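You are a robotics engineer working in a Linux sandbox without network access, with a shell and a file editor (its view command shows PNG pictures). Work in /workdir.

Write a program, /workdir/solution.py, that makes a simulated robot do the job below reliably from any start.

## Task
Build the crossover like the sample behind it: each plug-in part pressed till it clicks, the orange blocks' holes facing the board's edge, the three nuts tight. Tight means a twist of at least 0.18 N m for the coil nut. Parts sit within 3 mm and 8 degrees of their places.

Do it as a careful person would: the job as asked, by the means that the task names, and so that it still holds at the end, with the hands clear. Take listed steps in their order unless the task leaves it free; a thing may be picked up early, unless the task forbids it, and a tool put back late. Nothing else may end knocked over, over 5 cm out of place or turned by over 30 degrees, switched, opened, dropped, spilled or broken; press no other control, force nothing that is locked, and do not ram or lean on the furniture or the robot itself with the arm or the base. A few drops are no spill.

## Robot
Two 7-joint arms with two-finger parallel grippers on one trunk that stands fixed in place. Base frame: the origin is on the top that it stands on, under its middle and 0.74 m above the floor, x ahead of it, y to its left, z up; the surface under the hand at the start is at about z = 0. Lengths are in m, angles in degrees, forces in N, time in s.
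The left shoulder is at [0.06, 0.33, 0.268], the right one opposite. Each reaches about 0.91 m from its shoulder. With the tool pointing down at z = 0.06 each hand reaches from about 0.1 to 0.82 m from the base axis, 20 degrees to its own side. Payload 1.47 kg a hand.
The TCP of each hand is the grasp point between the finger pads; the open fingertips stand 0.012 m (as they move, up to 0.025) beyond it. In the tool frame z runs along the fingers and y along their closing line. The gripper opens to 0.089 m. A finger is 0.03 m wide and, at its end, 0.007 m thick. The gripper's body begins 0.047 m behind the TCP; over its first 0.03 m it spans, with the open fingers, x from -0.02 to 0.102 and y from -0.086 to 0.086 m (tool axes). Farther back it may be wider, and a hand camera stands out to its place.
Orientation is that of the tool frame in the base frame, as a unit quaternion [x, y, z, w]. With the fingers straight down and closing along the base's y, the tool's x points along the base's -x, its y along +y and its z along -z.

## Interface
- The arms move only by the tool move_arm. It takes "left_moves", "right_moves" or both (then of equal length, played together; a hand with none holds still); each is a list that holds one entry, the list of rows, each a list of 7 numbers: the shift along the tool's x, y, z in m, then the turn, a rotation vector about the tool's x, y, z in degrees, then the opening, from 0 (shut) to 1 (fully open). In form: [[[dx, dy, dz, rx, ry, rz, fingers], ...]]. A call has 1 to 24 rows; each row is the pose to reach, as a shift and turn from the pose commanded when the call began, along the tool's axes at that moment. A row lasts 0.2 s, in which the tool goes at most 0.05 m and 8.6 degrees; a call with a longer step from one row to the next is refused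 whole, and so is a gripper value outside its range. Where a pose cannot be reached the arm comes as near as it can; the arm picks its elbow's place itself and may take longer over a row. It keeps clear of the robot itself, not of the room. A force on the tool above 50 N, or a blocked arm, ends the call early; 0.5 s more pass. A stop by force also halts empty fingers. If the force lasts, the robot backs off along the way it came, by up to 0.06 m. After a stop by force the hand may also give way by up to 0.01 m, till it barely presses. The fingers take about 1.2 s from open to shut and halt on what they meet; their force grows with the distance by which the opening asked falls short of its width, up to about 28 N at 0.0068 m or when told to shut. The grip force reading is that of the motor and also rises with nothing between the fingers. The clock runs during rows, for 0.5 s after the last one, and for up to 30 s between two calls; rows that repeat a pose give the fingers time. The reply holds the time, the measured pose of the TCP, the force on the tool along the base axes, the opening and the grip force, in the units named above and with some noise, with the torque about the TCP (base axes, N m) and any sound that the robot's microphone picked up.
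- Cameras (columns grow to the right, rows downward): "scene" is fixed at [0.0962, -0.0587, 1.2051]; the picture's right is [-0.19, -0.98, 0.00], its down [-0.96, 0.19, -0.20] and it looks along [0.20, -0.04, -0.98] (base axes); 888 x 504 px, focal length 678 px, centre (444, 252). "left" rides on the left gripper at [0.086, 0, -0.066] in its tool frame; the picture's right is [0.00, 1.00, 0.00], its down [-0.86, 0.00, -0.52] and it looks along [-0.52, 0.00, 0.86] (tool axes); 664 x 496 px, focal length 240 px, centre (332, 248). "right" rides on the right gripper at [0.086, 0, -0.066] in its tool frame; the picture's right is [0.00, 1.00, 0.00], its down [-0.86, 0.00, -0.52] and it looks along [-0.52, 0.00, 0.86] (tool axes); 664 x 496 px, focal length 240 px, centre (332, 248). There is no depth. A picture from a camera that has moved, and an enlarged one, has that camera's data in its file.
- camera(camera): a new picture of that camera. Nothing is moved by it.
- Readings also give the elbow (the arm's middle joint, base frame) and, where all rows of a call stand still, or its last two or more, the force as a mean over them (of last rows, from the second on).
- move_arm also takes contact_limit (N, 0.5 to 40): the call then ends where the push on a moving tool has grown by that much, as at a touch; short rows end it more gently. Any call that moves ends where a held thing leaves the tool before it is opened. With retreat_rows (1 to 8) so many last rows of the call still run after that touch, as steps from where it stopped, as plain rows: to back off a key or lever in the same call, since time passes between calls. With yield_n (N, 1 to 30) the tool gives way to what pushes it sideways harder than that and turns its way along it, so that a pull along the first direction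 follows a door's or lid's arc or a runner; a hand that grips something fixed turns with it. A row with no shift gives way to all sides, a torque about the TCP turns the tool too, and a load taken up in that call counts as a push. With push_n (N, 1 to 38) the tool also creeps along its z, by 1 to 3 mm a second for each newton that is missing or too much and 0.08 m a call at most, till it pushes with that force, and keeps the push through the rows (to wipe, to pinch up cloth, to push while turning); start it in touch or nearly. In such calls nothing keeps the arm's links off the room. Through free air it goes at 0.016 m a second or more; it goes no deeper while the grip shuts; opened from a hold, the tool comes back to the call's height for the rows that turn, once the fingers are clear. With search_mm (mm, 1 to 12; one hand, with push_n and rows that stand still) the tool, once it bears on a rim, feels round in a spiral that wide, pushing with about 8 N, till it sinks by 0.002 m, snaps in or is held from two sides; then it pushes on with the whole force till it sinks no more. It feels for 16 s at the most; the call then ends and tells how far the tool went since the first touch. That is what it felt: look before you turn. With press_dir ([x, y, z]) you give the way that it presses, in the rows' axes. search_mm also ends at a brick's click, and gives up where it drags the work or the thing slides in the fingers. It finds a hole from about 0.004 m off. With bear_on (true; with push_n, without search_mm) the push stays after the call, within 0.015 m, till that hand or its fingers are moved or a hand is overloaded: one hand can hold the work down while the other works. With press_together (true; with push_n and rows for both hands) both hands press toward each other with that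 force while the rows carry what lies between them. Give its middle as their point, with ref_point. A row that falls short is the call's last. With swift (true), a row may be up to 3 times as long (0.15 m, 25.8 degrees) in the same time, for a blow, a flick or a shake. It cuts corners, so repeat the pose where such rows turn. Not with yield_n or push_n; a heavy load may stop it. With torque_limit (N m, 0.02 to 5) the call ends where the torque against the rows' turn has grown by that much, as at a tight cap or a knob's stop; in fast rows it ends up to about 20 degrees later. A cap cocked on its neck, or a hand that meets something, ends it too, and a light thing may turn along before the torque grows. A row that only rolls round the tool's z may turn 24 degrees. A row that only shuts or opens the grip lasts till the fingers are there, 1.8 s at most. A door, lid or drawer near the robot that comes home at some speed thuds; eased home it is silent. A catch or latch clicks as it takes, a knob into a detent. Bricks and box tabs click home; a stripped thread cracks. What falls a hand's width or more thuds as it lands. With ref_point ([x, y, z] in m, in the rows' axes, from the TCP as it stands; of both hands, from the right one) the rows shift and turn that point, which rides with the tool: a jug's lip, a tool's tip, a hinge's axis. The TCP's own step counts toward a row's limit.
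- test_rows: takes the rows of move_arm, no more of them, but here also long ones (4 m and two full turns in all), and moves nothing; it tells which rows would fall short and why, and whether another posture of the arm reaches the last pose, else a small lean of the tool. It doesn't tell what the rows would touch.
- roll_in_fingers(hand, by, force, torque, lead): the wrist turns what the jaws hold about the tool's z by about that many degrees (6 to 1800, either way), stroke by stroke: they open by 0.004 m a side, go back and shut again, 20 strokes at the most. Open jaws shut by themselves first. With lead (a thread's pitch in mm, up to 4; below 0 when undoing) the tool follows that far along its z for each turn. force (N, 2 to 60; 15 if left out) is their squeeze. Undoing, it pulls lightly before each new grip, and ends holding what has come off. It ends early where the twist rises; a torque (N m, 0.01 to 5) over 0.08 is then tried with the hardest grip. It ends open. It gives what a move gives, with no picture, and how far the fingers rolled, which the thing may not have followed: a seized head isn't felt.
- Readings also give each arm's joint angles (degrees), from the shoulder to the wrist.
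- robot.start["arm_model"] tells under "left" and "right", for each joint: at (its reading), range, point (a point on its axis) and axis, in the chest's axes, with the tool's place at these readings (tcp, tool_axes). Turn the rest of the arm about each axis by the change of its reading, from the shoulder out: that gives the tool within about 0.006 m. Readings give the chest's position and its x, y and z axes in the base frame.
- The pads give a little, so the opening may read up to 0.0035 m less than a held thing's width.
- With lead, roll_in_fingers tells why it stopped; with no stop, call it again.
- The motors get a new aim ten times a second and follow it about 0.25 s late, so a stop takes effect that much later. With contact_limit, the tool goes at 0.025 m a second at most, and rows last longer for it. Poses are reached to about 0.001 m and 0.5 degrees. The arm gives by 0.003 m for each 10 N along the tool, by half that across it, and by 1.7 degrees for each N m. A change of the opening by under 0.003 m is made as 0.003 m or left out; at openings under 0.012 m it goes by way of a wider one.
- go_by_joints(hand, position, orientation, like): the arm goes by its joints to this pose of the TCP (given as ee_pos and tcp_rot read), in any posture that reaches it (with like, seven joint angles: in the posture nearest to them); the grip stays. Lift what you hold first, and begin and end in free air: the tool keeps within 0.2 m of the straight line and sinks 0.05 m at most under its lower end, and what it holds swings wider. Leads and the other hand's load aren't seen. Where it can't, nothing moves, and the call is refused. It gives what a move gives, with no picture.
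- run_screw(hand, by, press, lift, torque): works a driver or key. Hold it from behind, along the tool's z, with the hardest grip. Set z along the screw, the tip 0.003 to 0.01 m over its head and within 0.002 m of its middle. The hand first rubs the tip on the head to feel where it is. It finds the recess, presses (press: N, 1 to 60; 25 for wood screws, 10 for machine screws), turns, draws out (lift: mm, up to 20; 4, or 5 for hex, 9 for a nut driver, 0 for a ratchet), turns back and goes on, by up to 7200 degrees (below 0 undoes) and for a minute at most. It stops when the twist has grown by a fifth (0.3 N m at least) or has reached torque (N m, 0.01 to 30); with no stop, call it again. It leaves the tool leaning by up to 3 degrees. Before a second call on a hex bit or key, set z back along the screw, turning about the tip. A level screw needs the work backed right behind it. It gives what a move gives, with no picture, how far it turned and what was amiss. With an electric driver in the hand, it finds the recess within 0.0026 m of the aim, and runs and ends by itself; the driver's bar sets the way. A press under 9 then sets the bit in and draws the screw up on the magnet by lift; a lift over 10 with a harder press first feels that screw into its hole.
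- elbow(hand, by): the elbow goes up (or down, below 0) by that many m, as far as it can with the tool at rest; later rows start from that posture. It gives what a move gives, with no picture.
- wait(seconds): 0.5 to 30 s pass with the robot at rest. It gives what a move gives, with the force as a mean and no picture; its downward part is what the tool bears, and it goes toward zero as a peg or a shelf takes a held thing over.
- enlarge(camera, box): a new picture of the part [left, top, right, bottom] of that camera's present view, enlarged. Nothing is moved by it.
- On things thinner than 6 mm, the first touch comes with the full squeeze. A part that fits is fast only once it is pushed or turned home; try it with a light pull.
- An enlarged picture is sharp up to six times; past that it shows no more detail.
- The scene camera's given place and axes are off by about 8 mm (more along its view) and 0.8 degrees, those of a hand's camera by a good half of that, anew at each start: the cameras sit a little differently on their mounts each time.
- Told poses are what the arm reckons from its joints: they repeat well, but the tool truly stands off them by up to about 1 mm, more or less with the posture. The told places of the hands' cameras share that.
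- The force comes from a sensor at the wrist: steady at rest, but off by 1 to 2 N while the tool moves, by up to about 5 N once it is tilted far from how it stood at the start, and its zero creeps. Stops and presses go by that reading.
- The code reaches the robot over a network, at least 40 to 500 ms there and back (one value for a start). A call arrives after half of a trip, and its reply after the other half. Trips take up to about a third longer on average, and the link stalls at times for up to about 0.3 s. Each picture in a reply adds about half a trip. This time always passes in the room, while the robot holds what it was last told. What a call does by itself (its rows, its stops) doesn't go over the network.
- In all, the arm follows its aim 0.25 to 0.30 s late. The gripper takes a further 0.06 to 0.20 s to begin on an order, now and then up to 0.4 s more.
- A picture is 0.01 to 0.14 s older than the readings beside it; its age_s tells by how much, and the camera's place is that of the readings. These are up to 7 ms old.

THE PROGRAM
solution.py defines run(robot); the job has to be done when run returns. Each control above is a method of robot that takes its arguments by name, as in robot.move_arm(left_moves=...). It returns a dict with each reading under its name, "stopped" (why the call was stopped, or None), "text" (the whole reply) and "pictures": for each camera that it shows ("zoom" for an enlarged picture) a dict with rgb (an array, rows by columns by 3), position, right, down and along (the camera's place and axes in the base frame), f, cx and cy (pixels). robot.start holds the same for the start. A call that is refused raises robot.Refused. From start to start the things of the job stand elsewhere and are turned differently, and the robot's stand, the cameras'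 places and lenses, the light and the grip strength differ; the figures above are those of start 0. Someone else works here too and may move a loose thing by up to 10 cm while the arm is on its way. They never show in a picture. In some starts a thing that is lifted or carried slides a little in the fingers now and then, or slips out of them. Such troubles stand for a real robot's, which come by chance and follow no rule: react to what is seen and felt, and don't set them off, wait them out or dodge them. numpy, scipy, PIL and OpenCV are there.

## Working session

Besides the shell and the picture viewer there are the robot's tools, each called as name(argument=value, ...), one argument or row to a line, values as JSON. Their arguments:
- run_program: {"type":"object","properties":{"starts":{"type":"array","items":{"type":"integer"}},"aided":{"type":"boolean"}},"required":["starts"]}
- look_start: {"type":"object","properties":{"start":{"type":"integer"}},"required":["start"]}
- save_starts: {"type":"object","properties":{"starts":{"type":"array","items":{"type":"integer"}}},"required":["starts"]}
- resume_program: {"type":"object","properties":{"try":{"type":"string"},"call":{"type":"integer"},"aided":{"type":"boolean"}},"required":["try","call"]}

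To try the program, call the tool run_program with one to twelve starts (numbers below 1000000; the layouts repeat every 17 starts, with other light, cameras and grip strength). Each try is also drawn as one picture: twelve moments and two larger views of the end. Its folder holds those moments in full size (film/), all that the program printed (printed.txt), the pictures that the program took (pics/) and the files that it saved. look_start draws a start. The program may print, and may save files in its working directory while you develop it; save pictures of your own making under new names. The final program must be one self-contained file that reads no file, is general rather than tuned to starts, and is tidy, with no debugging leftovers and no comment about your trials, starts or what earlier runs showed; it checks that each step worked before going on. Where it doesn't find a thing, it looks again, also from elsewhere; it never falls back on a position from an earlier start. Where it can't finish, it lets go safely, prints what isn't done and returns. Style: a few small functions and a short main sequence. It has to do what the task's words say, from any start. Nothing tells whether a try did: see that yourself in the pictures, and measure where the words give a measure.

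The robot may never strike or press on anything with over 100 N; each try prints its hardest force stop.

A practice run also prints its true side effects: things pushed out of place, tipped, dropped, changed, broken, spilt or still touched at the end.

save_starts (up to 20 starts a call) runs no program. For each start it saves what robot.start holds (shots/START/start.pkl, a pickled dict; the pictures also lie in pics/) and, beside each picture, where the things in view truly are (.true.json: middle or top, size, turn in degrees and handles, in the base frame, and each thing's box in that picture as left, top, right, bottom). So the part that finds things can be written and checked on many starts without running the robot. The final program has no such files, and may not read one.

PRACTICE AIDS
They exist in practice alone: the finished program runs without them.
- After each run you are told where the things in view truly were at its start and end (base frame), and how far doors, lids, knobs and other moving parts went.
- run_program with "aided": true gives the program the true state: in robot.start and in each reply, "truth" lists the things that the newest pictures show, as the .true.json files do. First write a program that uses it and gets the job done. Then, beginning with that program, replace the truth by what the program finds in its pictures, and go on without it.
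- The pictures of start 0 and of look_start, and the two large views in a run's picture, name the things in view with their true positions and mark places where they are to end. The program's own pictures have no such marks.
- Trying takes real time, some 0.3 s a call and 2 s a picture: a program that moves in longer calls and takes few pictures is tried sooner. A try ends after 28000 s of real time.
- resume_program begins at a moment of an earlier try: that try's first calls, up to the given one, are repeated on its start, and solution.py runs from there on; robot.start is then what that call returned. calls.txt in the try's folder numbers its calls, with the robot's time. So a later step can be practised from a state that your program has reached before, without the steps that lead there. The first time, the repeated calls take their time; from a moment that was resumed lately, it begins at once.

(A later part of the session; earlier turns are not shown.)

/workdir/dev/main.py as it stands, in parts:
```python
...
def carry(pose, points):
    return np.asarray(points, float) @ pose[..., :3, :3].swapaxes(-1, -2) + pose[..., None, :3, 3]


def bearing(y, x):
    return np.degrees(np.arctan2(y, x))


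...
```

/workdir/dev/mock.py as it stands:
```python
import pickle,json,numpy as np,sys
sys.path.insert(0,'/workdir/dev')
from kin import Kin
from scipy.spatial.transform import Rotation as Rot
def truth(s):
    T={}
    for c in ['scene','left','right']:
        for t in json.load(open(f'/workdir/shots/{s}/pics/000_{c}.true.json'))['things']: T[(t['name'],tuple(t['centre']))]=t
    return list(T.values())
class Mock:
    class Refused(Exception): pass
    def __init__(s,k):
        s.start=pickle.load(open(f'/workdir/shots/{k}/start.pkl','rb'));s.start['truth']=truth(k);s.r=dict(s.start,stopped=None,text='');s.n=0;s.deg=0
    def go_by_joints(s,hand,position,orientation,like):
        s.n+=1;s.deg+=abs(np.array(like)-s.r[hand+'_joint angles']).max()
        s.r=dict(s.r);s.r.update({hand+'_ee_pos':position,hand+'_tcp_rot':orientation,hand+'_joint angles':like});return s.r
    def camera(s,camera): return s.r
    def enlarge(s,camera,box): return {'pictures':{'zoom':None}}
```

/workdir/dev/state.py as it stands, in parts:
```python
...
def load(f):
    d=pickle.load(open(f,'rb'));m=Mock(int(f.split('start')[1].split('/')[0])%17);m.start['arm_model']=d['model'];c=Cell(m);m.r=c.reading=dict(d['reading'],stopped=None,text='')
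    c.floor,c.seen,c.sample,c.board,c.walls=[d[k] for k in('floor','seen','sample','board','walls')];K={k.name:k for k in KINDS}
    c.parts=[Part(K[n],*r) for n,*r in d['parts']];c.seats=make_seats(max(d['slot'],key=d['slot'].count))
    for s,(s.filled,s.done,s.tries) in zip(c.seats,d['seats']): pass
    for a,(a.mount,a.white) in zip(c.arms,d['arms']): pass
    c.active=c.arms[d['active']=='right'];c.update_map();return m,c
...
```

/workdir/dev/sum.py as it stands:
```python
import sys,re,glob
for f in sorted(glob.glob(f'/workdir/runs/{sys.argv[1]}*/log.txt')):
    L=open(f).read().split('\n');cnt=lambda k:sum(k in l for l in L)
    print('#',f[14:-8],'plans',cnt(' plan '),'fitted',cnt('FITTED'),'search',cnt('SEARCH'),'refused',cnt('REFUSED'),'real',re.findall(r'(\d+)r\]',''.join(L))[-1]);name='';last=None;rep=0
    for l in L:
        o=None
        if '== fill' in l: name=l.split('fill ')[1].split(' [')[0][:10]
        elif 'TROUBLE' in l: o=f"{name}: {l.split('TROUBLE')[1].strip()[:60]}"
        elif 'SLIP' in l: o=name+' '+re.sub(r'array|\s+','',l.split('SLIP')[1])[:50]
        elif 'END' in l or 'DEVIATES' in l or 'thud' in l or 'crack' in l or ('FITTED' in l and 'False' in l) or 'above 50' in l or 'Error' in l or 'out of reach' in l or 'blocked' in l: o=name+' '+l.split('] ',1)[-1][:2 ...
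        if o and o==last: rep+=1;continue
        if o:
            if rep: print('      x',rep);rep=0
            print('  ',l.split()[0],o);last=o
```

run_program(
  starts=[104,105,106,107,108,109,110,111,112,113,115,118],
  aided=true,
)

```text
start 104: the program ran to its end; ended at 2107 s after 978 calls; force stops 0; side effects: none; picture: runs/036_start104/film.png
truly, at the start (base frame, m): crossover board middle [0.3, -0.2, 0.026], turned -90.0 degrees; large coil middle [0.324, 0.221, 0.016], turned 96.0 degrees; medium coil middle [0.285, 0.05, 0.014], turned 26.0 degrees; small coil middle [0.601, 0.125, 0.011], turned 54.0 degrees; coil nut middle [0.352, -0.002, 0.009], turned -114.0 degrees; coil nut middle [0.406, -0.001, 0.009], turned -15.0 degrees; coil nut middle [0.418, 0.072, 0.009], turned -176.0 degrees; round capacitor middle [0.104, -0.506, 0.013], turned -50.0 degrees; round capacitor middle [0.158, -0.168, 0.013], turned -137.0 degrees; film capacitor middle [0.492, -0.529, 0.009], turned 43.0 degrees; film capacitor middle [0.52, -0.421, 0.007], turned -166.0 degrees; power resistor middle [0.425, -0.456, 0.006], turned -132.0 degrees; power resistor middle [0.153, 0.043, 0.006], turned 146.0 degrees; terminal block middle [0.243, -0.47, 0.008], turned -144.0 degrees; terminal block middle [0.358, -0.409, 0.008], turned -28.0 degrees; terminal block middle [0.272, -0.55, 0.011], turned -42.0 degrees
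truly, at the end (base frame, m): crossover board middle [0.3, -0.2, 0.026], turned -90.0 degrees; large coil middle [0.355, -0.098, 0.026], turned 70.0 degrees; medium coil middle [0.355, -0.192, 0.023], turned -18.0 degrees; small coil middle [0.355, -0.279, 0.021], turned 69.0 degrees; coil nut middle [0.355, -0.098, 0.05], turned -128.0 degrees; coil nut middle [0.355, -0.192, 0.045], turned -28.0 degrees; coil nut middle [0.355, -0.278, 0.04], turned 113.0 degrees; round capacitor middle [0.288, -0.13, 0.031], turned 49.0 degrees; round capacitor middle [0.288, -0.078, 0.031], turned 83.0 degrees; film capacitor middle [0.288, -0.188, 0.025], turned -90.0 degrees; film capacitor middle [0.288, -0.245, 0.022], turned 90.0 degrees; power resistor middle [0.31, -0.312, 0.019], turned 90.0 degrees; power resistor middle [0.272, -0.312, 0.019], turned -90.0 degrees; terminal block middle [0.23, -0.13, 0.021], turned -90.0 degrees; terminal block middle [0.23, -0.078, 0.021], turned -91.0 degrees; terminal block middle [0.23, -0.182, 0.021], turned -90.0 degrees

start 105: the program ran to its end; ended at 3972 s after 2477 calls; force stops 0; side effects: none; picture: runs/036_start105/film.png
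truly, at the start (base frame, m): crossover board middle [0.266, 0.026, 0.026], turned -84.0 degrees; large coil middle [0.228, 0.37, 0.016], turned 76.0 degrees; medium coil middle [0.047, 0.2, 0.014], turned 34.0 degrees; small coil middle [0.548, 0.19, 0.011], turned 64.0 degrees; coil nut middle [0.444, 0.186, 0.009], turned -53.0 degrees; coil nut middle [0.488, 0.269, 0.009], turned -128.0 degrees; coil nut middle [0.36, 0.358, 0.009], turned -122.0 degrees; round capacitor middle [0.39, -0.265, 0.013], turned -104.0 degrees; round capacitor middle [0.098, -0.073, 0.013], turned -109.0 degrees; film capacitor middle [0.28, -0.265, 0.009], turned 125.0 degrees; film capacitor middle [0.432, -0.203, 0.007], turned 167.0 degrees; power resistor middle [0.23, -0.421, 0.006], turned 100.0 degrees; power resistor middle [0.353, 0.484, 0.006], turned -103.0 degrees; terminal block middle [0.143, -0.177, 0.011], turned -93.0 degrees; terminal block middle [0.452, -0.289, 0.011], turned -95.0 degrees; terminal block middle [0.34, -0.29, 0.011], turned -74.0 degrees
truly, at the end (base frame, m): crossover board middle [0.266, 0.026, 0.026], turned -84.0 degrees; large coil middle [0.309, 0.133, 0.026], turned -132.0 degrees; medium coil middle [0.32, 0.04, 0.023], turned 100.0 degrees; small coil middle [0.329, -0.046, 0.021], turned 21.0 degrees; coil nut middle [0.31, 0.133, 0.05], turned -71.0 degrees; coil nut middle [0.502, -0.132, 0.013], turned -87.0 degrees; coil nut middle [0.329, -0.046, 0.04], turned 114.0 degrees; round capacitor middle [0.247, 0.094, 0.031], turned -162.0 degrees; round capacitor middle [0.241, 0.146, 0.031], turned 5.0 degrees; film capacitor middle [0.253, 0.037, 0.025], turned 96.0 degrees; film capacitor middle [0.259, -0.02, 0.022],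 turned -84.0 degrees; power resistor middle [0.25, -0.088, 0.019], turned -84.0 degrees; power resistor middle [0.288, -0.084, 0.019], turned -84.0 degrees; terminal block middle [0.183, 0.14, 0.021], turned -84.0 degrees; terminal block middle [0.194, 0.037, 0.021], turned -84.0 degrees; terminal block middle [0.189, 0.088, 0.021], turned -84.0 degrees
Not done: the coil nut

start 106: the program ran to its end; ended at 2674 s after 1167 calls; force stops 0; side effects: none; picture: runs/036_start106/film.png
truly, at the start (base frame, m): crossover board middle [0.273, -0.123, 0.026], turned -92.0 degrees; large coil middle [0.175, 0.216, 0.016], turned -42.0 degrees; medium coil middle [0.391, 0.361, 0.014], turned -5.0 degrees; small coil middle [0.222, 0.132, 0.011], turned 97.0 degrees; coil nut middle [0.35, 0.155, 0.009], turned -71.0 degrees; coil nut middle [0.417, 0.073, 0.009], turned -116.0 degrees; coil nut middle [0.373, 0.203, 0.009], turned 89.0 degrees; round capacitor middle [0.428, -0.078, 0.013], turned -44.0 degrees; round capacitor middle [0.409, -0.218, 0.013], turned -73.0 degrees; film capacitor middle [0.46, -0.15, 0.009], turned 84.0 degrees; film capacitor middle [0.32, -0.587, 0.007], turned -169.0 degrees; power resistor middle [0.142, -0.389, 0.006], turned -78.0 degrees; power resistor middle [0.428, 0.004, 0.006], turned -120.0 degrees; terminal block middle [0.208, -0.323, 0.011], turned -66.0 degrees; terminal block middle [0.295, -0.374, 0.008], turned -150.0 degrees; terminal block middle [0.191, -0.367, 0.008], turned 81.0 degrees
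truly, at the end (base frame, m): crossover board middle [0.273, -0.123, 0.026], turned -91.0 degrees; large coil middle [0.33, -0.022, 0.026], turned 41.0 degrees; medium coil middle [0.328, -0.117, 0.023], turned -54.0 degrees; small coil middle [0.327, -0.203, 0.021], turned 69.0 degrees; coil nut middle [0.328, -0.117, 0.045], turned -109.0 degrees; coil nut middle [0.33, -0.023, 0.05], turned -138.0 degrees; coil nut middle [0.326, -0.203, 0.04], turned -2.0 degrees; round capacitor middle [0.264, -0.001, 0.031], turned 110.0 degrees; round capacitor middle [0.263, -0.053, 0.031], turned -46.0 degrees; film capacitor middle [0.261, -0.111, 0.025], turned 89.0 degrees; film capacitor middle [0.26, -0.168, 0.022], turned -91.0 degrees; power resistor middle [0.242, -0.235, 0.019], turned -91.0 degrees; power resistor middle [0.28, -0.236, 0.019], turned -91.0 degrees; terminal block middle [0.203, -0.104, 0.021], turned -91.0 degrees; terminal block middle [0.206, 0.0, 0.021], turned -91.0 degrees; terminal block middle [0.205, -0.052, 0.021], turned -91.0 degrees

start 107: the program ran to its end; ended at 1979 s after 1088 calls; force stops 1, the hardest at 50 N; side effects: none; picture: runs/036_start107/film.png
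truly, at the start (base frame, m): crossover board middle [0.3, 0.3, 0.026], turned -90.0 degrees; large coil middle [0.61, 0.549, 0.016], turned 138.0 degrees; medium coil middle [0.324, 0.694, 0.014], turned 98.0 degrees; small coil middle [0.134, 0.52, 0.011], turned 130.0 degrees; coil nut middle [0.325, 0.498, 0.009], turned 120.0 degrees; coil nut middle [0.448, 0.545, 0.009], turned -58.0 degrees; coil nut middle [0.436, 0.759, 0.009], turned 164.0 degrees; round capacitor middle [0.37, -0.104, 0.013], turned 151.0 degrees; round capacitor middle [0.128, 0.233, 0.013], turned -74.0 degrees; film capacitor middle [0.519, -0.005, 0.009], turned 177.0 degrees; film capacitor middle [0.329, 0.1, 0.007], turned 5.0 degrees; power resistor middle [0.424, 0.017, 0.006], turned -162.0 degrees; power resistor middle [0.396, 0.627, 0.006], turned -132.0 degrees; terminal block middle [0.169, 0.076, 0.011], turned -103.0 degrees; terminal block middle [0.313, -0.011, 0.011], turned -103.0 degrees; terminal block middle [0.161, 0.002, 0.011], turned -103.0 degrees
truly, at the end (base frame, m): crossover board middle [0.303, 0.298, 0.026], turned -91.0 degrees; large coil middle [0.361, 0.399, 0.026], turned 140.0 degrees; medium coil middle [0.358, 0.305, 0.023], turned -5.0 degrees; small coil middle [0.356, 0.219, 0.021], turned 8.0 degrees; coil nut middle [0.361, 0.399, 0.05], turned 55.0 degrees; coil nut middle [0.359, 0.305, 0.045], turned -137.0 degrees; coil nut middle [0.357, 0.219, 0.04], turned 59.0 degrees; round capacitor middle [0.293, 0.369, 0.031], turned 98.0 degrees; round capacitor middle [0.294, 0.421, 0.031], turned 97.0 degrees; film capacitor middle [0.292, 0.311, 0.025], turned -91.0 degrees; film capacitor middle [0.29, 0.254, 0.022], turned -91.0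 degrees; power resistor middle [0.273, 0.187, 0.019], turned -91.0 degrees; power resistor middle [0.311, 0.186, 0.019], turned -91.0 degrees; terminal block middle [0.235, 0.37, 0.021], turned -91.0 degrees; terminal block middle [0.236, 0.422, 0.021], turned -91.0 degrees; terminal block middle [0.234, 0.318, 0.021], turned -91.0 degrees

start 108: the program ran to its end; ended at 1797 s after 979 calls; force stops 0; side effects: none; picture: runs/036_start108/film.png
truly, at the start (base frame, m): crossover board middle [0.263, -0.093, 0.026], turned -170.0 degrees; large coil middle [0.603, 0.138, 0.016], turned 66.0 degrees; medium coil middle [0.332, 0.183, 0.014], turned 165.0 degrees; small coil middle [0.077, 0.206, 0.011], turned 13.0 degrees; coil nut middle [0.328, 0.093, 0.009], turned 51.0 degrees; coil nut middle [0.5, 0.146, 0.009], turned -129.0 degrees; coil nut middle [0.348, 0.271, 0.009], turned -86.0 degrees; round capacitor middle [0.372, -0.251, 0.013], turned 100.0 degrees; round capacitor middle [0.233, -0.253, 0.013], turned -15.0 degrees; film capacitor middle [0.44, -0.302, 0.009], turned -1.0 degrees; film capacitor middle [0.506, -0.384, 0.007], turned 64.0 degrees; power resistor middle [0.372, -0.539, 0.006], turned 15.0 degrees; power resistor middle [0.229, 0.143, 0.006], turned 172.0 degrees; terminal block middle [0.307, -0.262, 0.011], turned -122.0 degrees; terminal block middle [0.406, -0.393, 0.011], turned -114.0 degrees; terminal block middle [0.347, -0.349, 0.008], turned 142.0 degrees
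truly, at the end (base frame, m): crossover board middle [0.263, -0.093, 0.026], turned -170.0 degrees; large coil middle [0.374, -0.129, 0.026], turned 42.0 degrees; medium coil middle [0.281, -0.146, 0.023], turned 139.0 degrees; small coil middle [0.196, -0.161, 0.021], turned -24.0 degrees; coil nut middle [0.373, -0.129, 0.05], turned 29.0 degrees; coil nut middle [0.28, -0.145, 0.045], turned 158.0 degrees; coil nut middle [0.196, -0.16, 0.04], turned 148.0 degrees; round capacitor middle [0.329, -0.068, 0.031], turned -26.0 degrees; round capacitor middle [0.381, -0.059, 0.031], turned -14.0 degrees; film capacitor middle [0.272, -0.079, 0.025], turned -170.0 degrees; film capacitor middle [0.216, -0.089, 0.022], turned -170.0 degrees; power resistor middle [0.154, -0.122, 0.019], turned -169.0 degrees; power resistor middle [0.148, -0.085, 0.019], turned -170.0 degrees; terminal block middle [0.37, -0.002, 0.021], turned -170.0 degrees; terminal block middle [0.268, -0.02, 0.021], turned -170.0 degrees; terminal block middle [0.319, -0.011, 0.021], turned -170.0 degrees

start 109: the program ran to its end; ended at 1847 s after 1045 calls; force stops 0; side effects: none; picture: runs/036_start109/film.png
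truly, at the start (base frame, m): crossover board middle [0.293, 0.099, 0.026], turned -91.0 degrees; large coil middle [0.365, 0.546, 0.016], turned 112.0 degrees; small coil middle [0.289, 0.349, 0.011], turned -66.0 degrees; coil nut middle [0.357, 0.338, 0.009], turned 84.0 degrees; coil nut middle [0.409, 0.301, 0.009], turned -126.0 degrees; coil nut middle [0.339, 0.421, 0.009], turned -111.0 degrees; round capacitor middle [0.538, -0.111, 0.013], turned -131.0 degrees; round capacitor middle [0.122, -0.192, 0.013], turned -64.0 degrees; film capacitor middle [0.384, -0.151, 0.009], turned 6.0 degrees; film capacitor middle [0.252, -0.315, 0.007], turned 131.0 degrees; power resistor middle [0.578, -0.249, 0.006], turned 91.0 degrees; power resistor middle [0.478, 0.252, 0.006], turned -146.0 degrees; terminal block middle [0.355, -0.102, 0.008], turned 124.0 degrees; terminal block middle [0.302, -0.084, 0.011], turned -116.0 degrees; terminal block middle [0.195, -0.198, 0.011], turned -85.0 degrees; level link middle [0.422, -0.213, 0.007], turned -97.0 degrees
truly, at the end (base frame, m): crossover board middle [0.292, 0.1, 0.026], turned -91.0 degrees; large coil middle [0.35, 0.201, 0.026], turned 62.0 degrees; medium coil middle [0.347, 0.107, 0.023], turned 25.0 degrees; small coil middle [0.346, 0.02, 0.021], turned 15.0 degrees; coil nut middle [0.348, 0.107, 0.045], turned 5.0 degrees; coil nut middle [0.349, 0.201, 0.05], turned -159.0 degrees; coil nut middle [0.346, 0.021, 0.04], turned 93.0 degrees; round capacitor middle [0.282, 0.17, 0.031], turned 119.0 degrees; round capacitor middle [0.283, 0.222, 0.031], turned 70.0 degrees; film capacitor middle [0.281, 0.112, 0.025], turned 89.0 degrees; film capacitor middle [0.28, 0.055, 0.022], turned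 -91.0 degrees; power resistor middle [0.262, -0.012, 0.019], turned -91.0 degrees; power resistor middle [0.3, -0.012, 0.019], turned -91.0 degrees; terminal block middle [0.225, 0.223, 0.021], turned -91.0 degrees; terminal block middle [0.224, 0.171, 0.021], turned -91.0 degrees; terminal block middle [0.223, 0.119, 0.021], turned -91.0 degrees

start 110: the program ran to its end; ended at 2143 s after 1031 calls; force stops 0; side effects: none; picture: runs/036_start110/film.png
truly, at the start (base frame, m): crossover board middle [0.281, -0.053, 0.026], turned -92.0 degrees; large coil middle [0.063, 0.114, 0.016], turned -144.0 degrees; medium coil middle [0.334, 0.225, 0.014], turned 14.0 degrees; small coil middle [0.272, 0.35, 0.011], turned 4.0 degrees; coil nut middle [0.435, -0.007, 0.009], turned 69.0 degrees; coil nut middle [0.413, 0.151, 0.009], turned -84.0 degrees; coil nut middle [0.456, 0.272, 0.009], turned 91.0 degrees; round capacitor middle [0.165, -0.447, 0.013], turned -81.0 degrees; round capacitor middle [0.264, -0.559, 0.013], turned -99.0 degrees; film capacitor middle [0.477, -0.212, 0.009], turned -159.0 degrees; film capacitor middle [0.215, -0.52, 0.007], turned 14.0 degrees; power resistor middle [0.178, -0.283, 0.006], turned -17.0 degrees; power resistor middle [0.417, -0.081, 0.006], turned 108.0 degrees; terminal block middle [0.259, -0.273, 0.008], turned -27.0 degrees; terminal block middle [0.383, -0.312, 0.011], turned -142.0 degrees; terminal block middle [0.277, -0.46, 0.011], turned -88.0 degrees
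truly, at the end (base frame, m): crossover board middle [0.28, -0.054, 0.026], turned -92.0 degrees; large coil middle [0.34, 0.046, 0.026], turned 138.0 degrees; medium coil middle [0.336, -0.048, 0.023], turned -13.0 degrees; small coil middle [0.332, -0.133, 0.021], turned 7.0 degrees; coil nut middle [0.34, 0.046, 0.05], turned -51.0 degrees; coil nut middle [0.336, -0.048, 0.045], turned -165.0 degrees; coil nut middle [0.332, -0.134, 0.04], turned 14.0 degrees; round capacitor middle [0.273, 0.069, 0.031], turned 25.0 degrees; round capacitor middle [0.271, 0.017, 0.031], turned 51.0 degrees; film capacitor middle [0.269, -0.041, 0.025], turned 88.0 degrees; film capacitor middle [0.266, -0.098, 0.022], turned -92.0 degrees; power resistor middle [0.248, -0.164, 0.019], turned -92.0 degrees; power resistor middle [0.285, -0.166, 0.019], turned -93.0 degrees; terminal block middle [0.213, 0.019, 0.021], turned -92.0 degrees; terminal block middle [0.216, 0.071, 0.021], turned -92.0 degrees; terminal block middle [0.211, -0.033, 0.021], turned -92.0 degrees

start 111: the program ran to its end; ended at 1836 s after 1013 calls; force stops 0; side effects: none; picture: runs/036_start111/film.png
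truly, at the start (base frame, m): crossover board middle [0.3, -0.1, 0.026], turned -90.0 degrees; large coil middle [0.136, -0.107, 0.016], turned 165.0 degrees; medium coil middle [0.397, 0.337, 0.014], turned -66.0 degrees; small coil middle [0.159, 0.214, 0.011], turned 161.0 degrees; coil nut middle [0.339, 0.139, 0.009], turned -18.0 degrees; coil nut middle [0.291, 0.102, 0.009], turned 73.0 degrees; coil nut middle [0.46, 0.088, 0.009], turned 10.0 degrees; round capacitor middle [0.428, -0.507, 0.013], turned 157.0 degrees; round capacitor middle [0.448, -0.078, 0.013], turned -24.0 degrees; film capacitor middle [0.411, -0.316, 0.009], turned 123.0 degrees; film capacitor middle [0.359, -0.531, 0.007], turned -57.0 degrees; power resistor middle [0.411, -0.424, 0.006], turned -58.0 degrees; power resistor middle [0.188, 0.101, 0.006], turned -156.0 degrees; terminal block middle [0.256, -0.323, 0.011], turned -110.0 degrees; terminal block middle [0.358, -0.341, 0.011], turned -102.0 degrees; terminal block middle [0.274, -0.47, 0.008], turned -69.0 degrees
truly, at the end (base frame, m): crossover board middle [0.3, -0.1, 0.026], turned -90.0 degrees; large coil middle [0.356, 0.001, 0.026], turned -167.0 degrees; medium coil middle [0.356, -0.092, 0.023], turned 83.0 degrees; small coil middle [0.356, -0.179, 0.021], turned -155.0 degrees; coil nut middle [0.355, -0.178, 0.04], turned -63.0 degrees; coil nut middle [0.355, 0.002, 0.05], turned 38.0 degrees; coil nut middle [0.355, -0.092, 0.045], turned -37.0 degrees; round capacitor middle [0.288, -0.03, 0.031], turned 38.0 degrees; round capacitor middle [0.288, 0.022, 0.031], turned 108.0 degrees; film capacitor middle [0.288, -0.088, 0.025], turned -90.0 degrees; film capacitor middle [0.288, -0.145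, 0.022], turned -89.0 degrees; power resistor middle [0.272, -0.212, 0.019], turned -90.0 degrees; power resistor middle [0.31, -0.212, 0.019], turned -90.0 degrees; terminal block middle [0.23, 0.022, 0.021], turned -90.0 degrees; terminal block middle [0.23, -0.03, 0.021], turned -89.0 degrees; terminal block middle [0.23, -0.082, 0.021], turned -90.0 degrees

start 112: the program ran to its end; ended at 2603 s after 1492 calls; force stops 0; side effects: none; picture: runs/036_start112/film.png
truly, at the start (base frame, m): crossover board middle [0.308, 0.036, 0.026], turned 97.0 degrees; large coil middle [0.189, 0.39, 0.016], turned -83.0 degrees; medium coil middle [0.09, 0.189, 0.014], turned 151.0 degrees; small coil middle [0.494, 0.458, 0.011], turned -163.0 degrees; coil nut middle [0.316, 0.281, 0.009], turned -7.0 degrees; coil nut middle [0.318, 0.356, 0.009], turned -122.0 degrees; coil nut middle [0.422, 0.302, 0.009], turned 41.0 degrees; round capacitor middle [0.574, -0.265, 0.013], turned -96.0 degrees; round capacitor middle [0.246, -0.237, 0.013], turned -85.0 degrees; film capacitor middle [0.129, -0.029, 0.009], turned 63.0 degrees; film capacitor middle [0.426, -0.357, 0.007], turned 23.0 degrees; power resistor middle [0.38, -0.285, 0.006], turned -33.0 degrees; power resistor middle [0.42, 0.361, 0.006], turned 5.0 degrees; terminal block middle [0.159, -0.159, 0.011], turned -99.0 degrees; terminal block middle [0.349, -0.159, 0.008], turned -58.0 degrees; terminal block middle [0.293, -0.341, 0.011], turned -32.0 degrees
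truly, at the end (base frame, m): crossover board middle [0.308, 0.036, 0.026], turned 97.0 degrees; large coil middle [0.267, -0.072, 0.026], turned 18.0 degrees; medium coil middle [0.254, 0.022, 0.023], turned -90.0 degrees; small coil middle [0.243, 0.106, 0.021], turned 114.0 degrees; coil nut middle [0.254, 0.021, 0.045], turned -72.0 degrees; coil nut middle [0.266, -0.072, 0.05], turned 147.0 degrees; coil nut middle [0.243, 0.106, 0.04], turned -29.0 degrees; round capacitor middle [0.329, -0.032, 0.031], turned -159.0 degrees; round capacitor middle [0.335, -0.083, 0.031], turned 21.0 degrees; film capacitor middle [0.321, 0.026, 0.025], turned -83.0 degrees; film capacitor middle [0.314, 0.082, 0.022], turned -83.0 degrees; power resistor middle [0.283, 0.146, 0.019], turned 97.0 degrees; power resistor middle [0.321, 0.151, 0.019], turned -83.0 degrees; terminal block middle [0.386, -0.024, 0.021], turned 98.0 degrees; terminal block middle [0.393, -0.076, 0.021], turned 97.0 degrees; terminal block middle [0.379, 0.027, 0.021], turned 98.0 degrees

start 113: the program ran to its end; ended at 2159 s after 1048 calls; force stops 0; side effects: none; picture: runs/036_start113/film.png
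truly, at the start (base frame, m): crossover board middle [0.26, -0.272, 0.026], turned -101.0 degrees; large coil middle [0.187, 0.077, 0.016], turned -79.0 degrees; medium coil middle [0.244, -0.028, 0.014], turned -161.0 degrees; small coil middle [0.514, -0.071, 0.011], turned -62.0 degrees; coil nut middle [0.414, -0.13, 0.009], turned -179.0 degrees; coil nut middle [0.477, -0.011, 0.009], turned -65.0 degrees; coil nut middle [0.557, 0.052, 0.009], turned -62.0 degrees; round capacitor middle [0.563, -0.631, 0.013], turned -33.0 degrees; round capacitor middle [0.397, -0.63, 0.013], turned 20.0 degrees; film capacitor middle [0.519, -0.516, 0.009], turned 145.0 degrees; film capacitor middle [0.384, -0.502, 0.007], turned -109.0 degrees; power resistor middle [0.494, -0.71, 0.006], turned 129.0 degrees; power resistor middle [0.118, -0.055, 0.006], turned -104.0 degrees; terminal block middle [0.342, -0.485, 0.011], turned -98.0 degrees; terminal block middle [0.418, -0.551, 0.011], turned -144.0 degrees; terminal block middle [0.145, -0.602, 0.008], turned 174.0 degrees
truly, at the end (base frame, m): crossover board middle [0.26, -0.271, 0.026], turned -101.0 degrees; large coil middle [0.333, -0.181, 0.026], turned -69.0 degrees; medium coil middle [0.317, -0.274, 0.023], turned 179.0 degrees; small coil middle [0.299, -0.358, 0.021], turned -12.0 degrees; coil nut middle [0.333, -0.181, 0.05], turned 176.0 degrees; coil nut middle [0.316, -0.274, 0.045], turned -128.0 degrees; coil nut middle [0.3, -0.358, 0.04], turned 86.0 degrees; round capacitor middle [0.262, -0.2, 0.031], turned 30.0 degrees; round capacitor middle [0.271, -0.149, 0.031], turned 46.0 degrees; film capacitor middle [0.251, -0.257, 0.025], turned -100.0 degrees; film capacitor middle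 [0.24, -0.313, 0.022], turned -101.0 degrees; power resistor middle [0.212, -0.376, 0.019], turned -101.0 degrees; power resistor middle [0.249, -0.383, 0.019], turned -101.0 degrees; terminal block middle [0.214, -0.138, 0.021], turned -101.0 degrees; terminal block middle [0.195, -0.241, 0.021], turned -100.0 degrees; terminal block middle [0.205, -0.19, 0.021], turned -100.0 degrees

start 115: the program ran to its end; ended at 2260 s after 1083 calls; force stops 0; side effects: none; picture: runs/036_start115/film.png
truly, at the start (base frame, m): crossover board middle [0.266, -0.284, 0.026], turned -95.0 degrees; large coil middle [0.527, -0.015, 0.016], turned 13.0 degrees; medium coil middle [0.266, 0.031, 0.014], turned -38.0 degrees; small coil middle [0.195, -0.004, 0.011], turned 6.0 degrees; coil nut middle [0.433, -0.159, 0.009], turned -111.0 degrees; coil nut middle [0.555, -0.088, 0.009], turned 92.0 degrees; coil nut middle [0.412, 0.155, 0.009], turned 174.0 degrees; round capacitor middle [0.423, -0.264, 0.013], turned -130.0 degrees; round capacitor middle [0.093, -0.435, 0.013], turned -174.0 degrees; film capacitor middle [0.408, -0.548, 0.009], turned 23.0 degrees; film capacitor middle [0.337, -0.659, 0.007], turned 6.0 degrees; power resistor middle [0.068, -0.562, 0.006], turned -154.0 degrees; power resistor middle [0.105, -0.192, 0.006], turned 134.0 degrees; terminal block middle [0.146, -0.482, 0.011], turned -123.0 degrees; terminal block middle [0.338, -0.543, 0.011], turned -138.0 degrees; terminal block middle [0.211, -0.64, 0.011], turned -104.0 degrees
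truly, at the end (base frame, m): crossover board middle [0.266, -0.284, 0.026], turned -95.0 degrees; large coil middle [0.33, -0.187, 0.026], turned -22.0 degrees; medium coil middle [0.322, -0.281, 0.023], turned -41.0 degrees; small coil middle [0.314, -0.366, 0.021], turned 74.0 degrees; coil nut middle [0.33, -0.187, 0.05], turned -130.0 degrees; coil nut middle [0.322, -0.281, 0.045], turned 48.0 degrees; coil nut middle [0.314, -0.366, 0.04], turned 136.0 degrees; round capacitor middle [0.265, -0.161, 0.031], turned 19.0 degrees; round capacitor middle [0.26, -0.213, 0.031], turned 125.0 degrees; film capacitor middle [0.255, -0.271, 0.025], turned -95.0 degrees; film capacitor middle [0.25, -0.328, 0.022], turned -96.0 degrees; power resistor middle [0.228, -0.393, 0.019], turned -96.0 degrees; power resistor middle [0.266, -0.396, 0.019], turned -95.0 degrees; terminal block middle [0.207, -0.156, 0.021], turned -95.0 degrees; terminal block middle [0.203, -0.208, 0.021], turned -95.0 degrees; terminal block middle [0.198, -0.26, 0.021], turned -95.0 degrees

start 118: the program ran to its end; ended at 1746 s after 930 calls; force stops 0; side effects: none; picture: runs/036_start118/film.png
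truly, at the start (base frame, m): crossover board middle [0.223, -0.04, 0.026], turned 175.0 degrees; large coil middle [0.41, 0.118, 0.016], turned -172.0 degrees; medium coil middle [0.237, 0.297, 0.014], turned -154.0 degrees; small coil middle [0.367, 0.296, 0.011], turned 159.0 degrees; coil nut middle [0.472, 0.235, 0.009], turned -50.0 degrees; coil nut middle [0.366, 0.384, 0.009], turned -110.0 degrees; coil nut middle [0.481, 0.368, 0.009], turned 44.0 degrees; round capacitor middle [0.189, -0.227, 0.013], turned 77.0 degrees; round capacitor middle [0.35, -0.316, 0.013], turned 134.0 degrees; film capacitor middle [0.414, -0.31, 0.009], turned -54.0 degrees; film capacitor middle [0.434, -0.081, 0.007], turned 133.0 degrees; power resistor middle [0.317, -0.454, 0.006], turned 41.0 degrees; power resistor middle [0.307, 0.104, 0.006], turned -25.0 degrees; terminal block middle [0.251, -0.209, 0.008], turned -122.0 degrees; terminal block middle [0.302, -0.196, 0.011], turned -78.0 degrees; terminal block middle [0.362, -0.256, 0.011], turned -40.0 degrees
truly, at the end (base frame, m): crossover board middle [0.222, -0.04, 0.026], turned 175.0 degrees; large coil middle [0.32, -0.102, 0.026], turned -145.0 degrees; medium coil middle [0.225, -0.095, 0.023], turned -179.0 degrees; small coil middle [0.14, -0.088, 0.021], turned 62.0 degrees; coil nut middle [0.32, -0.103, 0.05], turned -52.0 degrees; coil nut middle [0.226, -0.095, 0.045], turned 169.0 degrees; coil nut middle [0.14, -0.088, 0.04], turned -31.0 degrees; round capacitor middle [0.345, -0.038, 0.031], turned 41.0 degrees; round capacitor middle [0.293, -0.033, 0.031], turned 23.0 degrees; film capacitor middle [0.235, -0.029, 0.025], turned -5.0 degrees; film capacitor middle [0.178, -0.024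, 0.022], turned 175.0 degrees; power resistor middle [0.113, -0.003, 0.019], turned -5.0 degrees; power resistor middle [0.11, -0.041, 0.019], turned 175.0 degrees; terminal block middle [0.298, 0.024, 0.021], turned 176.0 degrees; terminal block middle [0.246, 0.029, 0.021], turned 175.0 degrees; terminal block middle [0.35, 0.02, 0.021], turned 176.0 degrees
```

```bash
cd /workdir; python dev/sum.py 036 | cut -c1-170 | grep -v "END \[\]\|go_by_joints\[(\|move_arm\[(" | awk '/^#/{n=0} {n++; if(n<22) print}' | head -130
```

```text
# 036_start104 plans 33 fitted 16 search 3 refused 0 real 2143
   [616 terminal b: the fingers did not get the terminal block
# 036_start105 plans 41 fitted 15 search 6 refused 2 real 3510
   [41     . go_by_joints right  [261.6  38.5 144.2] F [0.2, -0.1, 0.2] w88.8 j7 -112 ['DEVIATES [  66.   -1.   -9.  133.   12.   51. -111.] [-28.  -0.  27.  -0.   1.   0
   [117 red film c: the red film capacitor slipped out
   [242 power resi: the fingers did not get the power resistor
   [537 level link: the level link does not click
      x 1
   [619 power resi: the power resistor is no longer there
   [694 red film c: found no red film capacitor
   [767 level link: the level link does not click
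   [814 power resi: found no power resistor where one seemed to be
   [891 red film c: found no red film capacitor
   [944 medium coi: found no free way for the arm
   [1023 large coil: the large coil slipped out
   [1330 coil nut: the coil nut slipped out
   [1473 coil nut: found no coil nut
      x 4
   [1826 coil nut: found no coil nut where one seemed to be
   [1891 coil nut: found no coil nut
      x 1
   [2025 coil nut: found no coil nut where one seemed to be
   [2098 coil nut: found no coil nut
# 036_start106 plans 40 fitted 16 search 2 refused 1 real 2497
   [117 level link: the level link does not click
   [169 terminal b: the fingers did not get the terminal block
   [456 yellow fil: found no way to bring the yellow film capacitor to its place
   [477 power resi: found no power resistor where one seemed to be
   [670 level link    . go_by_joints left  [586.  234.7 621.7] F [0.1, 1.4, 0.7] w27.9 j7 58 ['DEVIATES [ 27.   0.   3.  72. -48.  83.  50.] [110. -24. -78.  -2. -33.  21
   [721 level link: the level link does not click
      x 1
# 036_start107 plans 37 fitted 16 search 3 refused 0 real 2108
   [125 red film c: the fingers did not get the red film capacitor
   [614 level link: the level link slipped out
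   [697 level link: the level link does not click
      x 1
# 036_start108 plans 31 fitted 16 search 4 refused 0 real 1996
   [248 terminal b: found no way to bring the terminal block to its place
   [268 power resi: found no power resistor where one seemed to be
# 036_start109 plans 37 fitted 16 search 1 refused 0 real 2041
   [458 level link: the fingers did not get the level link
   [644 level link: the level link does not click
      x 1
# 036_start110 plans 35 fitted 16 search 6 refused 0 real 2237
   [13     . go_by_joints left  [289.4 -54.5 144.2] F [0.1, 0.0, -0.1] w88.8 j7 72 ['DEVIATES [ 83.  -1. -21. 134. -13.  43.  72.] [-33.   0.  33.   0.   1.  -0.  -0.]']
   [116 yellow fil: the fingers did not get the yellow film capacitor
   [529 level link: the level link does not click
# 036_start111 plans 34 fitted 16 search 8 refused 0 real 2040
   [683 level link: the level link does not click
# 036_start112 plans 53 fitted 16 search 6 refused 0 real 2630
   [372 terminal b: the terminal block slipped out
   [505 round capa: found no way to bring the round capacitor to its place
   [565 level link: the level link does not click
      x 1
   [684 level link: the level link slipped out
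   [835 level link: the level link slipped out
   [854 round capa: found no way to bring the round capacitor to its place
   [890 level link: the level link does not click
   [932 round capa: the round capacitor slipped out
   [1007 level link: the level link does not click
   [1131 level link: the level link slipped out
   [1154 level link: the level link slipped out
   [1220 level link: the level link does not click
   [1241 coil nut: the coil nut slipped out
# 036_start113 plans 32 fitted 16 search 4 refused 3 real 2278
   [528 power resi: found no power resistor where one seemed to be
   [752 large coil: the large coil slipped out
# 036_start115 plans 36 fitted 16 search 2 refused 3 real 2266
   [345 level link: the level link does not click
      x 1
   [737 level link: the level link slipped out
   [814 small coil: the small coil slipped out
# 036_start118 plans 30 fitted 16 search 3 refused 0 real 1906
   [217 round capa    . go_by_joints right  [345.9 -36.9 108.4] F [0.0, 0.0, -0.3] w24.8 j7 140 ['DEVIATES [ 81.  -1. -35. 139.  -1.  41. 141.] [-57.   0.  57.   0.   1. 
   [458 round capa: the round capacitor has moved
   [885 coil nut    . go_by_joints left  [141.3 -87.9 126.7] F [-0.1, -0.3, -0.1] w25.8 j7 -45 ['DEVIATES [ -8.   1.  87. 135.  -1.  45. -45.] [ 33.  -0. -33.  -0.   1.  
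```

```bash
cd /workdir; show(){ awk -v a=$2 -v b=$3 '{n=substr($1,2)+0} n>=a && n<=b' runs/036_start$1/log.txt | grep -v likely | cut -c1-260; echo; }; show 105 1315 1345; grep -n "FALLEN\|RESCUED" runs/036_start105/log.txt | head -5 | cut -c1-200;  show 105 1815 1827; grep -v "touch'\]\|rolled\|SEARCH" runs/036_start107/log.txt | grep "  \. " | cut -c1-330; grep -B8 -A6 "DEVIATES" runs/036_start106/log.txt | cut -c1-300
```

```text
[1315 2026s 1999r]   FITTED coil nut True
[1315 2026s 1999r] == fill coil nut [-8. 55.] try 0
[1321 2034s 2006r] inspected [489.  268.9   8.5] x61.1 top[0. 0. 1.] flips 0 [('coil nut', array([-1. ,  0.1,  0.5]), -128.0, 0)]
[1321 2034s 2006r] plan 0.7s left FIT tilt 0 w 26/42 to [321.3  40.9] q [-10.   5.   2. 135.  -0.  40.  -9.] [-46.  -7.  -2. 142.  -0.  45. -24.]
[1329 2045s 2015r]   held [ 1.7 -0.6 21.2] d [ 1.7 -0.6 -0. ] yaw -0.0 score 0.65 w 26.0 [('coil nut', array([-1. ,  0.2, -0. ]), -129.0, 0)]
[1330 2046s 2017r] TROUBLE the coil nut slipped out
[1331 2046s 2017r] SLIP go_by_joints [(array([332.,  47., 131.]), 0.0)] stopped (left hand): the held thing left the tool; the commanded pose is now the measured one
[1337 2055s 2026r]   FALLEN coil nut None []
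[1337 2055s 2026r] == fill coil nut [78. 55.] try 0
[1342 2061s 2032r] inspected [360.5 358.9   8.5] x28.7 top[0. 0. 1.] flips 0 [('coil nut', array([-0.5, -0.9,  0.5]), -122.0, 0)]
[1342 2061s 2033r] plan 1.0s left FIT tilt 0 w 26/42 to [330.9 -44.6] q [  4. -19.   2. 161.   1.  38.   6.] [-59.   6.   5. 127.  -1.  46.  30.]

20:[124 195s 210r]   FALLEN red film capacitor None []
180:[697 1015s 954r]   FALLEN red film capacitor None []
212:[897 1312s 1216r]   FALLEN red film capacitor [297.8 -40.5  15.3  29.4  18.4] [(array([297., -41.,  22.]), -70.0, 0)]
214:[906 1328s 1228r]   RESCUED [array([420.,   0.])]
215:[912 1334s 1236r]   FALLEN red film capacitor None []
[1826 2936s 2829r] TROUBLE found no coil nut where one seemed to be
[1826 2936s 2829r] == fill coil nut [-8. 55.] try 7

[243 407s 393r]    . move_arm right 31 [287.4 417.7  43.9] F [-8.4, -20.7, 33.8] w25.0 j7 -22 ['heard: snap']
[313 515s 490r]    . move_arm left 31 [311.5 185.8  39. ] F [0.1, -0.5, 0.8] w48.0 j7 29 ['heard: snap', 'stopped in row 14 (left hand): the force on the tool passed its limit at 50 N (the readings are from after the stop); the commanded pose is now the measured one']
[367 594s 564r]    . move_arm right 31 [233.5 316.4  43.6] F [-4.0, -14.8, 24.2] w16.0 j7 -14 ['heard: snap']
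[557 885s 839r]    . move_arm right 31 [291.5 312.2  40.1] F [-7.4, -16.5, 35.8] w17.9 j7 -17 ['heard: snap']
[647 1010s 962r]    . move_arm right 31 [289.9 253.2  43.3] F [-6.5, -13.8, 25.3] w14.1 j7 -19 ['heard: snap']
[646 1280s 1078r] == fill level link [ 42. -68.] try 1
[651 1287s 1084r]   likely [9.7]
[651 1287s 1084r] inspected [ 397.6 -359.5   10.5] x178.7 top[-1.  0.  0.] flips 1 []
[651 1287s 1087r] plan 1.7s right SHIFT tilt 0 w 13/29 to [ 400. -360.] q [ -2. -11.  -3. 154.  -1.  37.  -3.] [ -2. -11.  -3. 154.  -1.  38.  42.]
[662 1313s 1103r] == fill level link [ 42. -68.] try 1
[667 1320s 1109r]   likely [9.5]
[667 1320s 1109r] inspected [ 399.9 -360.    10.5] x134.3 top[-0.7  0.7  0. ] flips 1 []
[667 1320s 1109r] plan 0.6s left FLIP tilt 60 w 13/29 to [ 400. -360.] q [ -64.   46.   -2.   86.  122.   20. -132.] [ -46.   51.  -21.   77.   -1.   29. -144.]
[670 1330s 1116r]    . go_by_joints left  [586.  234.7 621.7] F [0.1, 1.4, 0.7] w27.9 j7 58 ['DEVIATES [ 27.   0.   3.  72. -48.  83.  50.] [110. -24. -78.  -2. -33.  21.   8.]']
[692 1378s 1151r] == fill level link [ 42. -68.] try 1
[699 1391s 1160r]   likely [9.6]
[699 1391s 1160r] inspected [ 397.8 -360.1   10.5] x-89.8 top[0. 0. 1.] flips 0 []
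[699 1391s 1161r] plan 0.8s right FIT tilt 25 w 21/37 to [ 203.4 -163.3] q [ -4.   7.   0. 129.  -2.  69.  -3.] [ 60. -20.   1. 156. -12.  66. -21.]
[709 1411s 1173r]   seat [ 203.  -163.1   20.4] x-1.1 top[0. 0. 1.] score 0.72
[711 1413s 1176r]   held [ 6.6 -0.8 27.4] d [-0.  -0.8 -0.1] yaw -0.0 score 0.88 w 20.8 []
```

View /workdir/runs/036_start105/film.png

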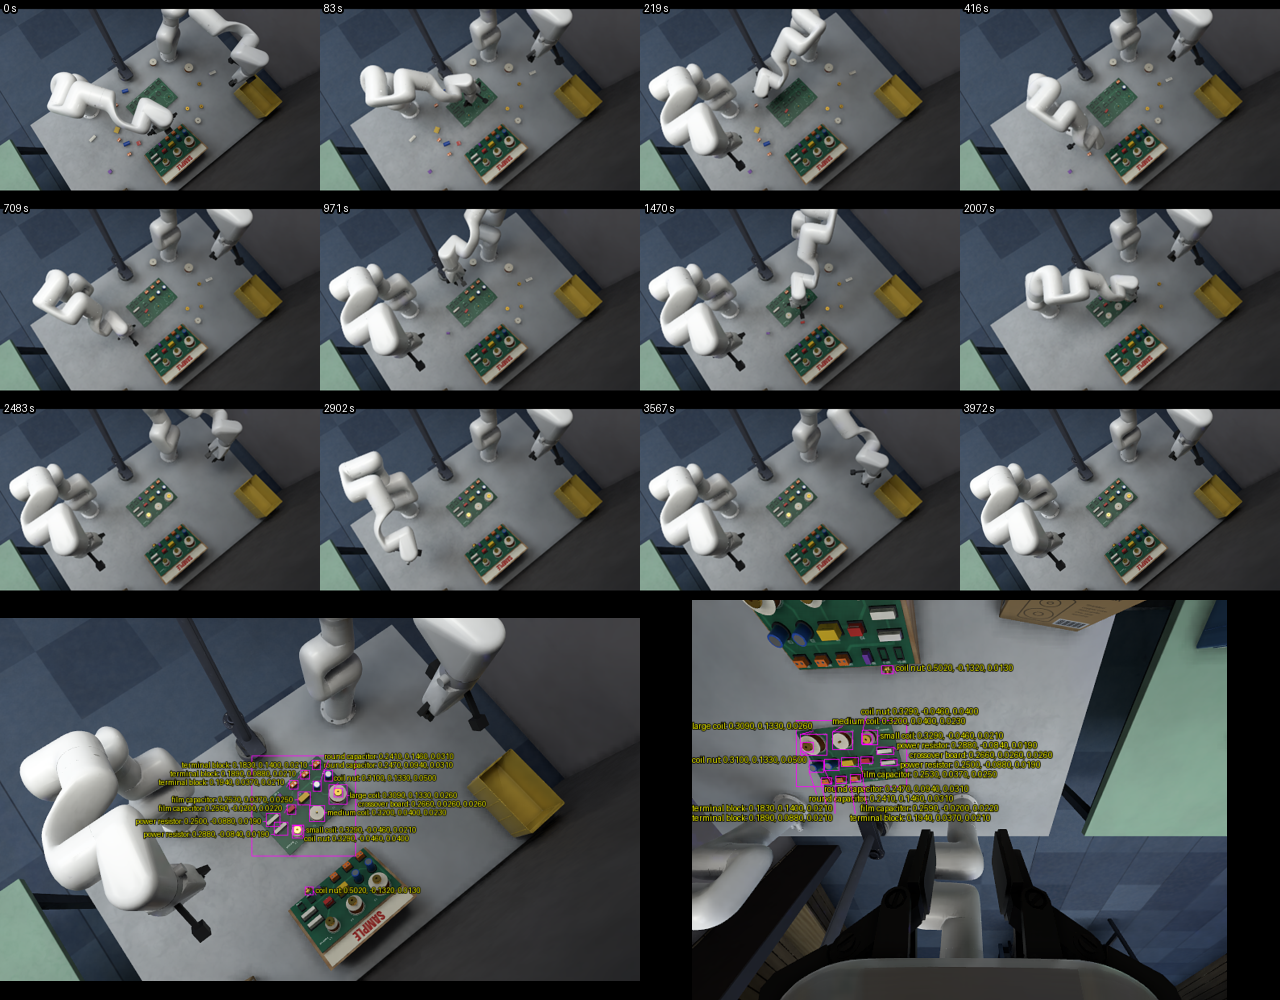

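```bash
cd /workdir; cat dev/replay.py | head -40; cat > /tmp/t.py <<'E'
import sys,glob,json;sys.path.insert(0,'/workdir/dev')
from state import *
d='/workdir/runs/036_start105'
m,c=load(sorted(glob.glob(d+'/s*.pkl'))[-1])
P=np.array([502,-132,13.])
print('nut in sample frame',carry(inv(c.sample),[P]), c.sample[:2,3], bearing(c.sample[1,0],c.sample[0,0]))
res=[]
for f in glob.glob(d+'/pics/*_left.json')+glob.glob(d+'/pics/*_right.json'):
    if int(f.split('/')[-1].split('_')[0])<1335: continue
    j=json.load(open(f));R=np.array([j['right'],j['down'],j['along']]); p=(P-1e3*np.array(j['position']))@R.T
    u=p[:2]/p[2]*j['f']
    if p[2]>0 and abs(u[0])<290 and -215<u[1]<150: res.append((norm(p),f,u+[j['cx'],j['cy']],j))
res.sort(key=lambda r:r[0]);print(len(res),[(round(r[0]),r[1][-14:]) for r in res[:12]])
ims=[]
for r in res[:24:3]:
    a=cv2.imread(r[1][:-5]+'.png');a=cv2.copyMakeBorder(a,60,60,60,60,0);u=r[2].astype(int)
    ims.append(cv2.resize(a[u[1]:u[1]+120,u[0]:u[0]+120],None,fx=3.5,fy=3.5,interpolation=cv2.INTER_CUBIC))
cv2.imwrite('/tmp/a.png',np.vstack([np.hstack(ims[:4]),np.hstack(ims[4:8])]))
E
python /tmp/t.py
```

```text
from state import *
import json
from PIL import Image
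def pics(run,c,upto=10**9):
    for f in sorted(glob.glob(run+'/pics/*.json'),key=lambda f:int(f.split('/')[-1].split('_')[0])):
        n,cam=f.split('/')[-1][:-5].split('_',1)
        if cam not in('left','right') or not 0<int(n)<=upto: continue
        j=json.load(open(f));j['rgb']=np.array(Image.open(f[:-4]+'png').convert('RGB'))
        v=View(c.arms[cam=='right'],j);v.n=int(n)
        tool=v.told@inv(CAMERA_MOUNT);v.balls=np.r_[carry_balls(tool,hand_balls(60)),FIXED_BALLS]
        yield v
nut in sample frame [[ 71.7 -21.7  13. ]] [521.  -59.5] -87.891904687643
64 [(241, '1426_left.json'), (277, '1867_left.json'), (282, '272_right.json'), (286, '374_right.json'), (296, '568_right.json'), (300, '1735_left.json'), (303, '143_right.json'), (304, '1803_left.json'), (314, '916_right.json'), (314, '2006_left.json'), (319, '200_right.json'), (319, '659_right.json')]
```

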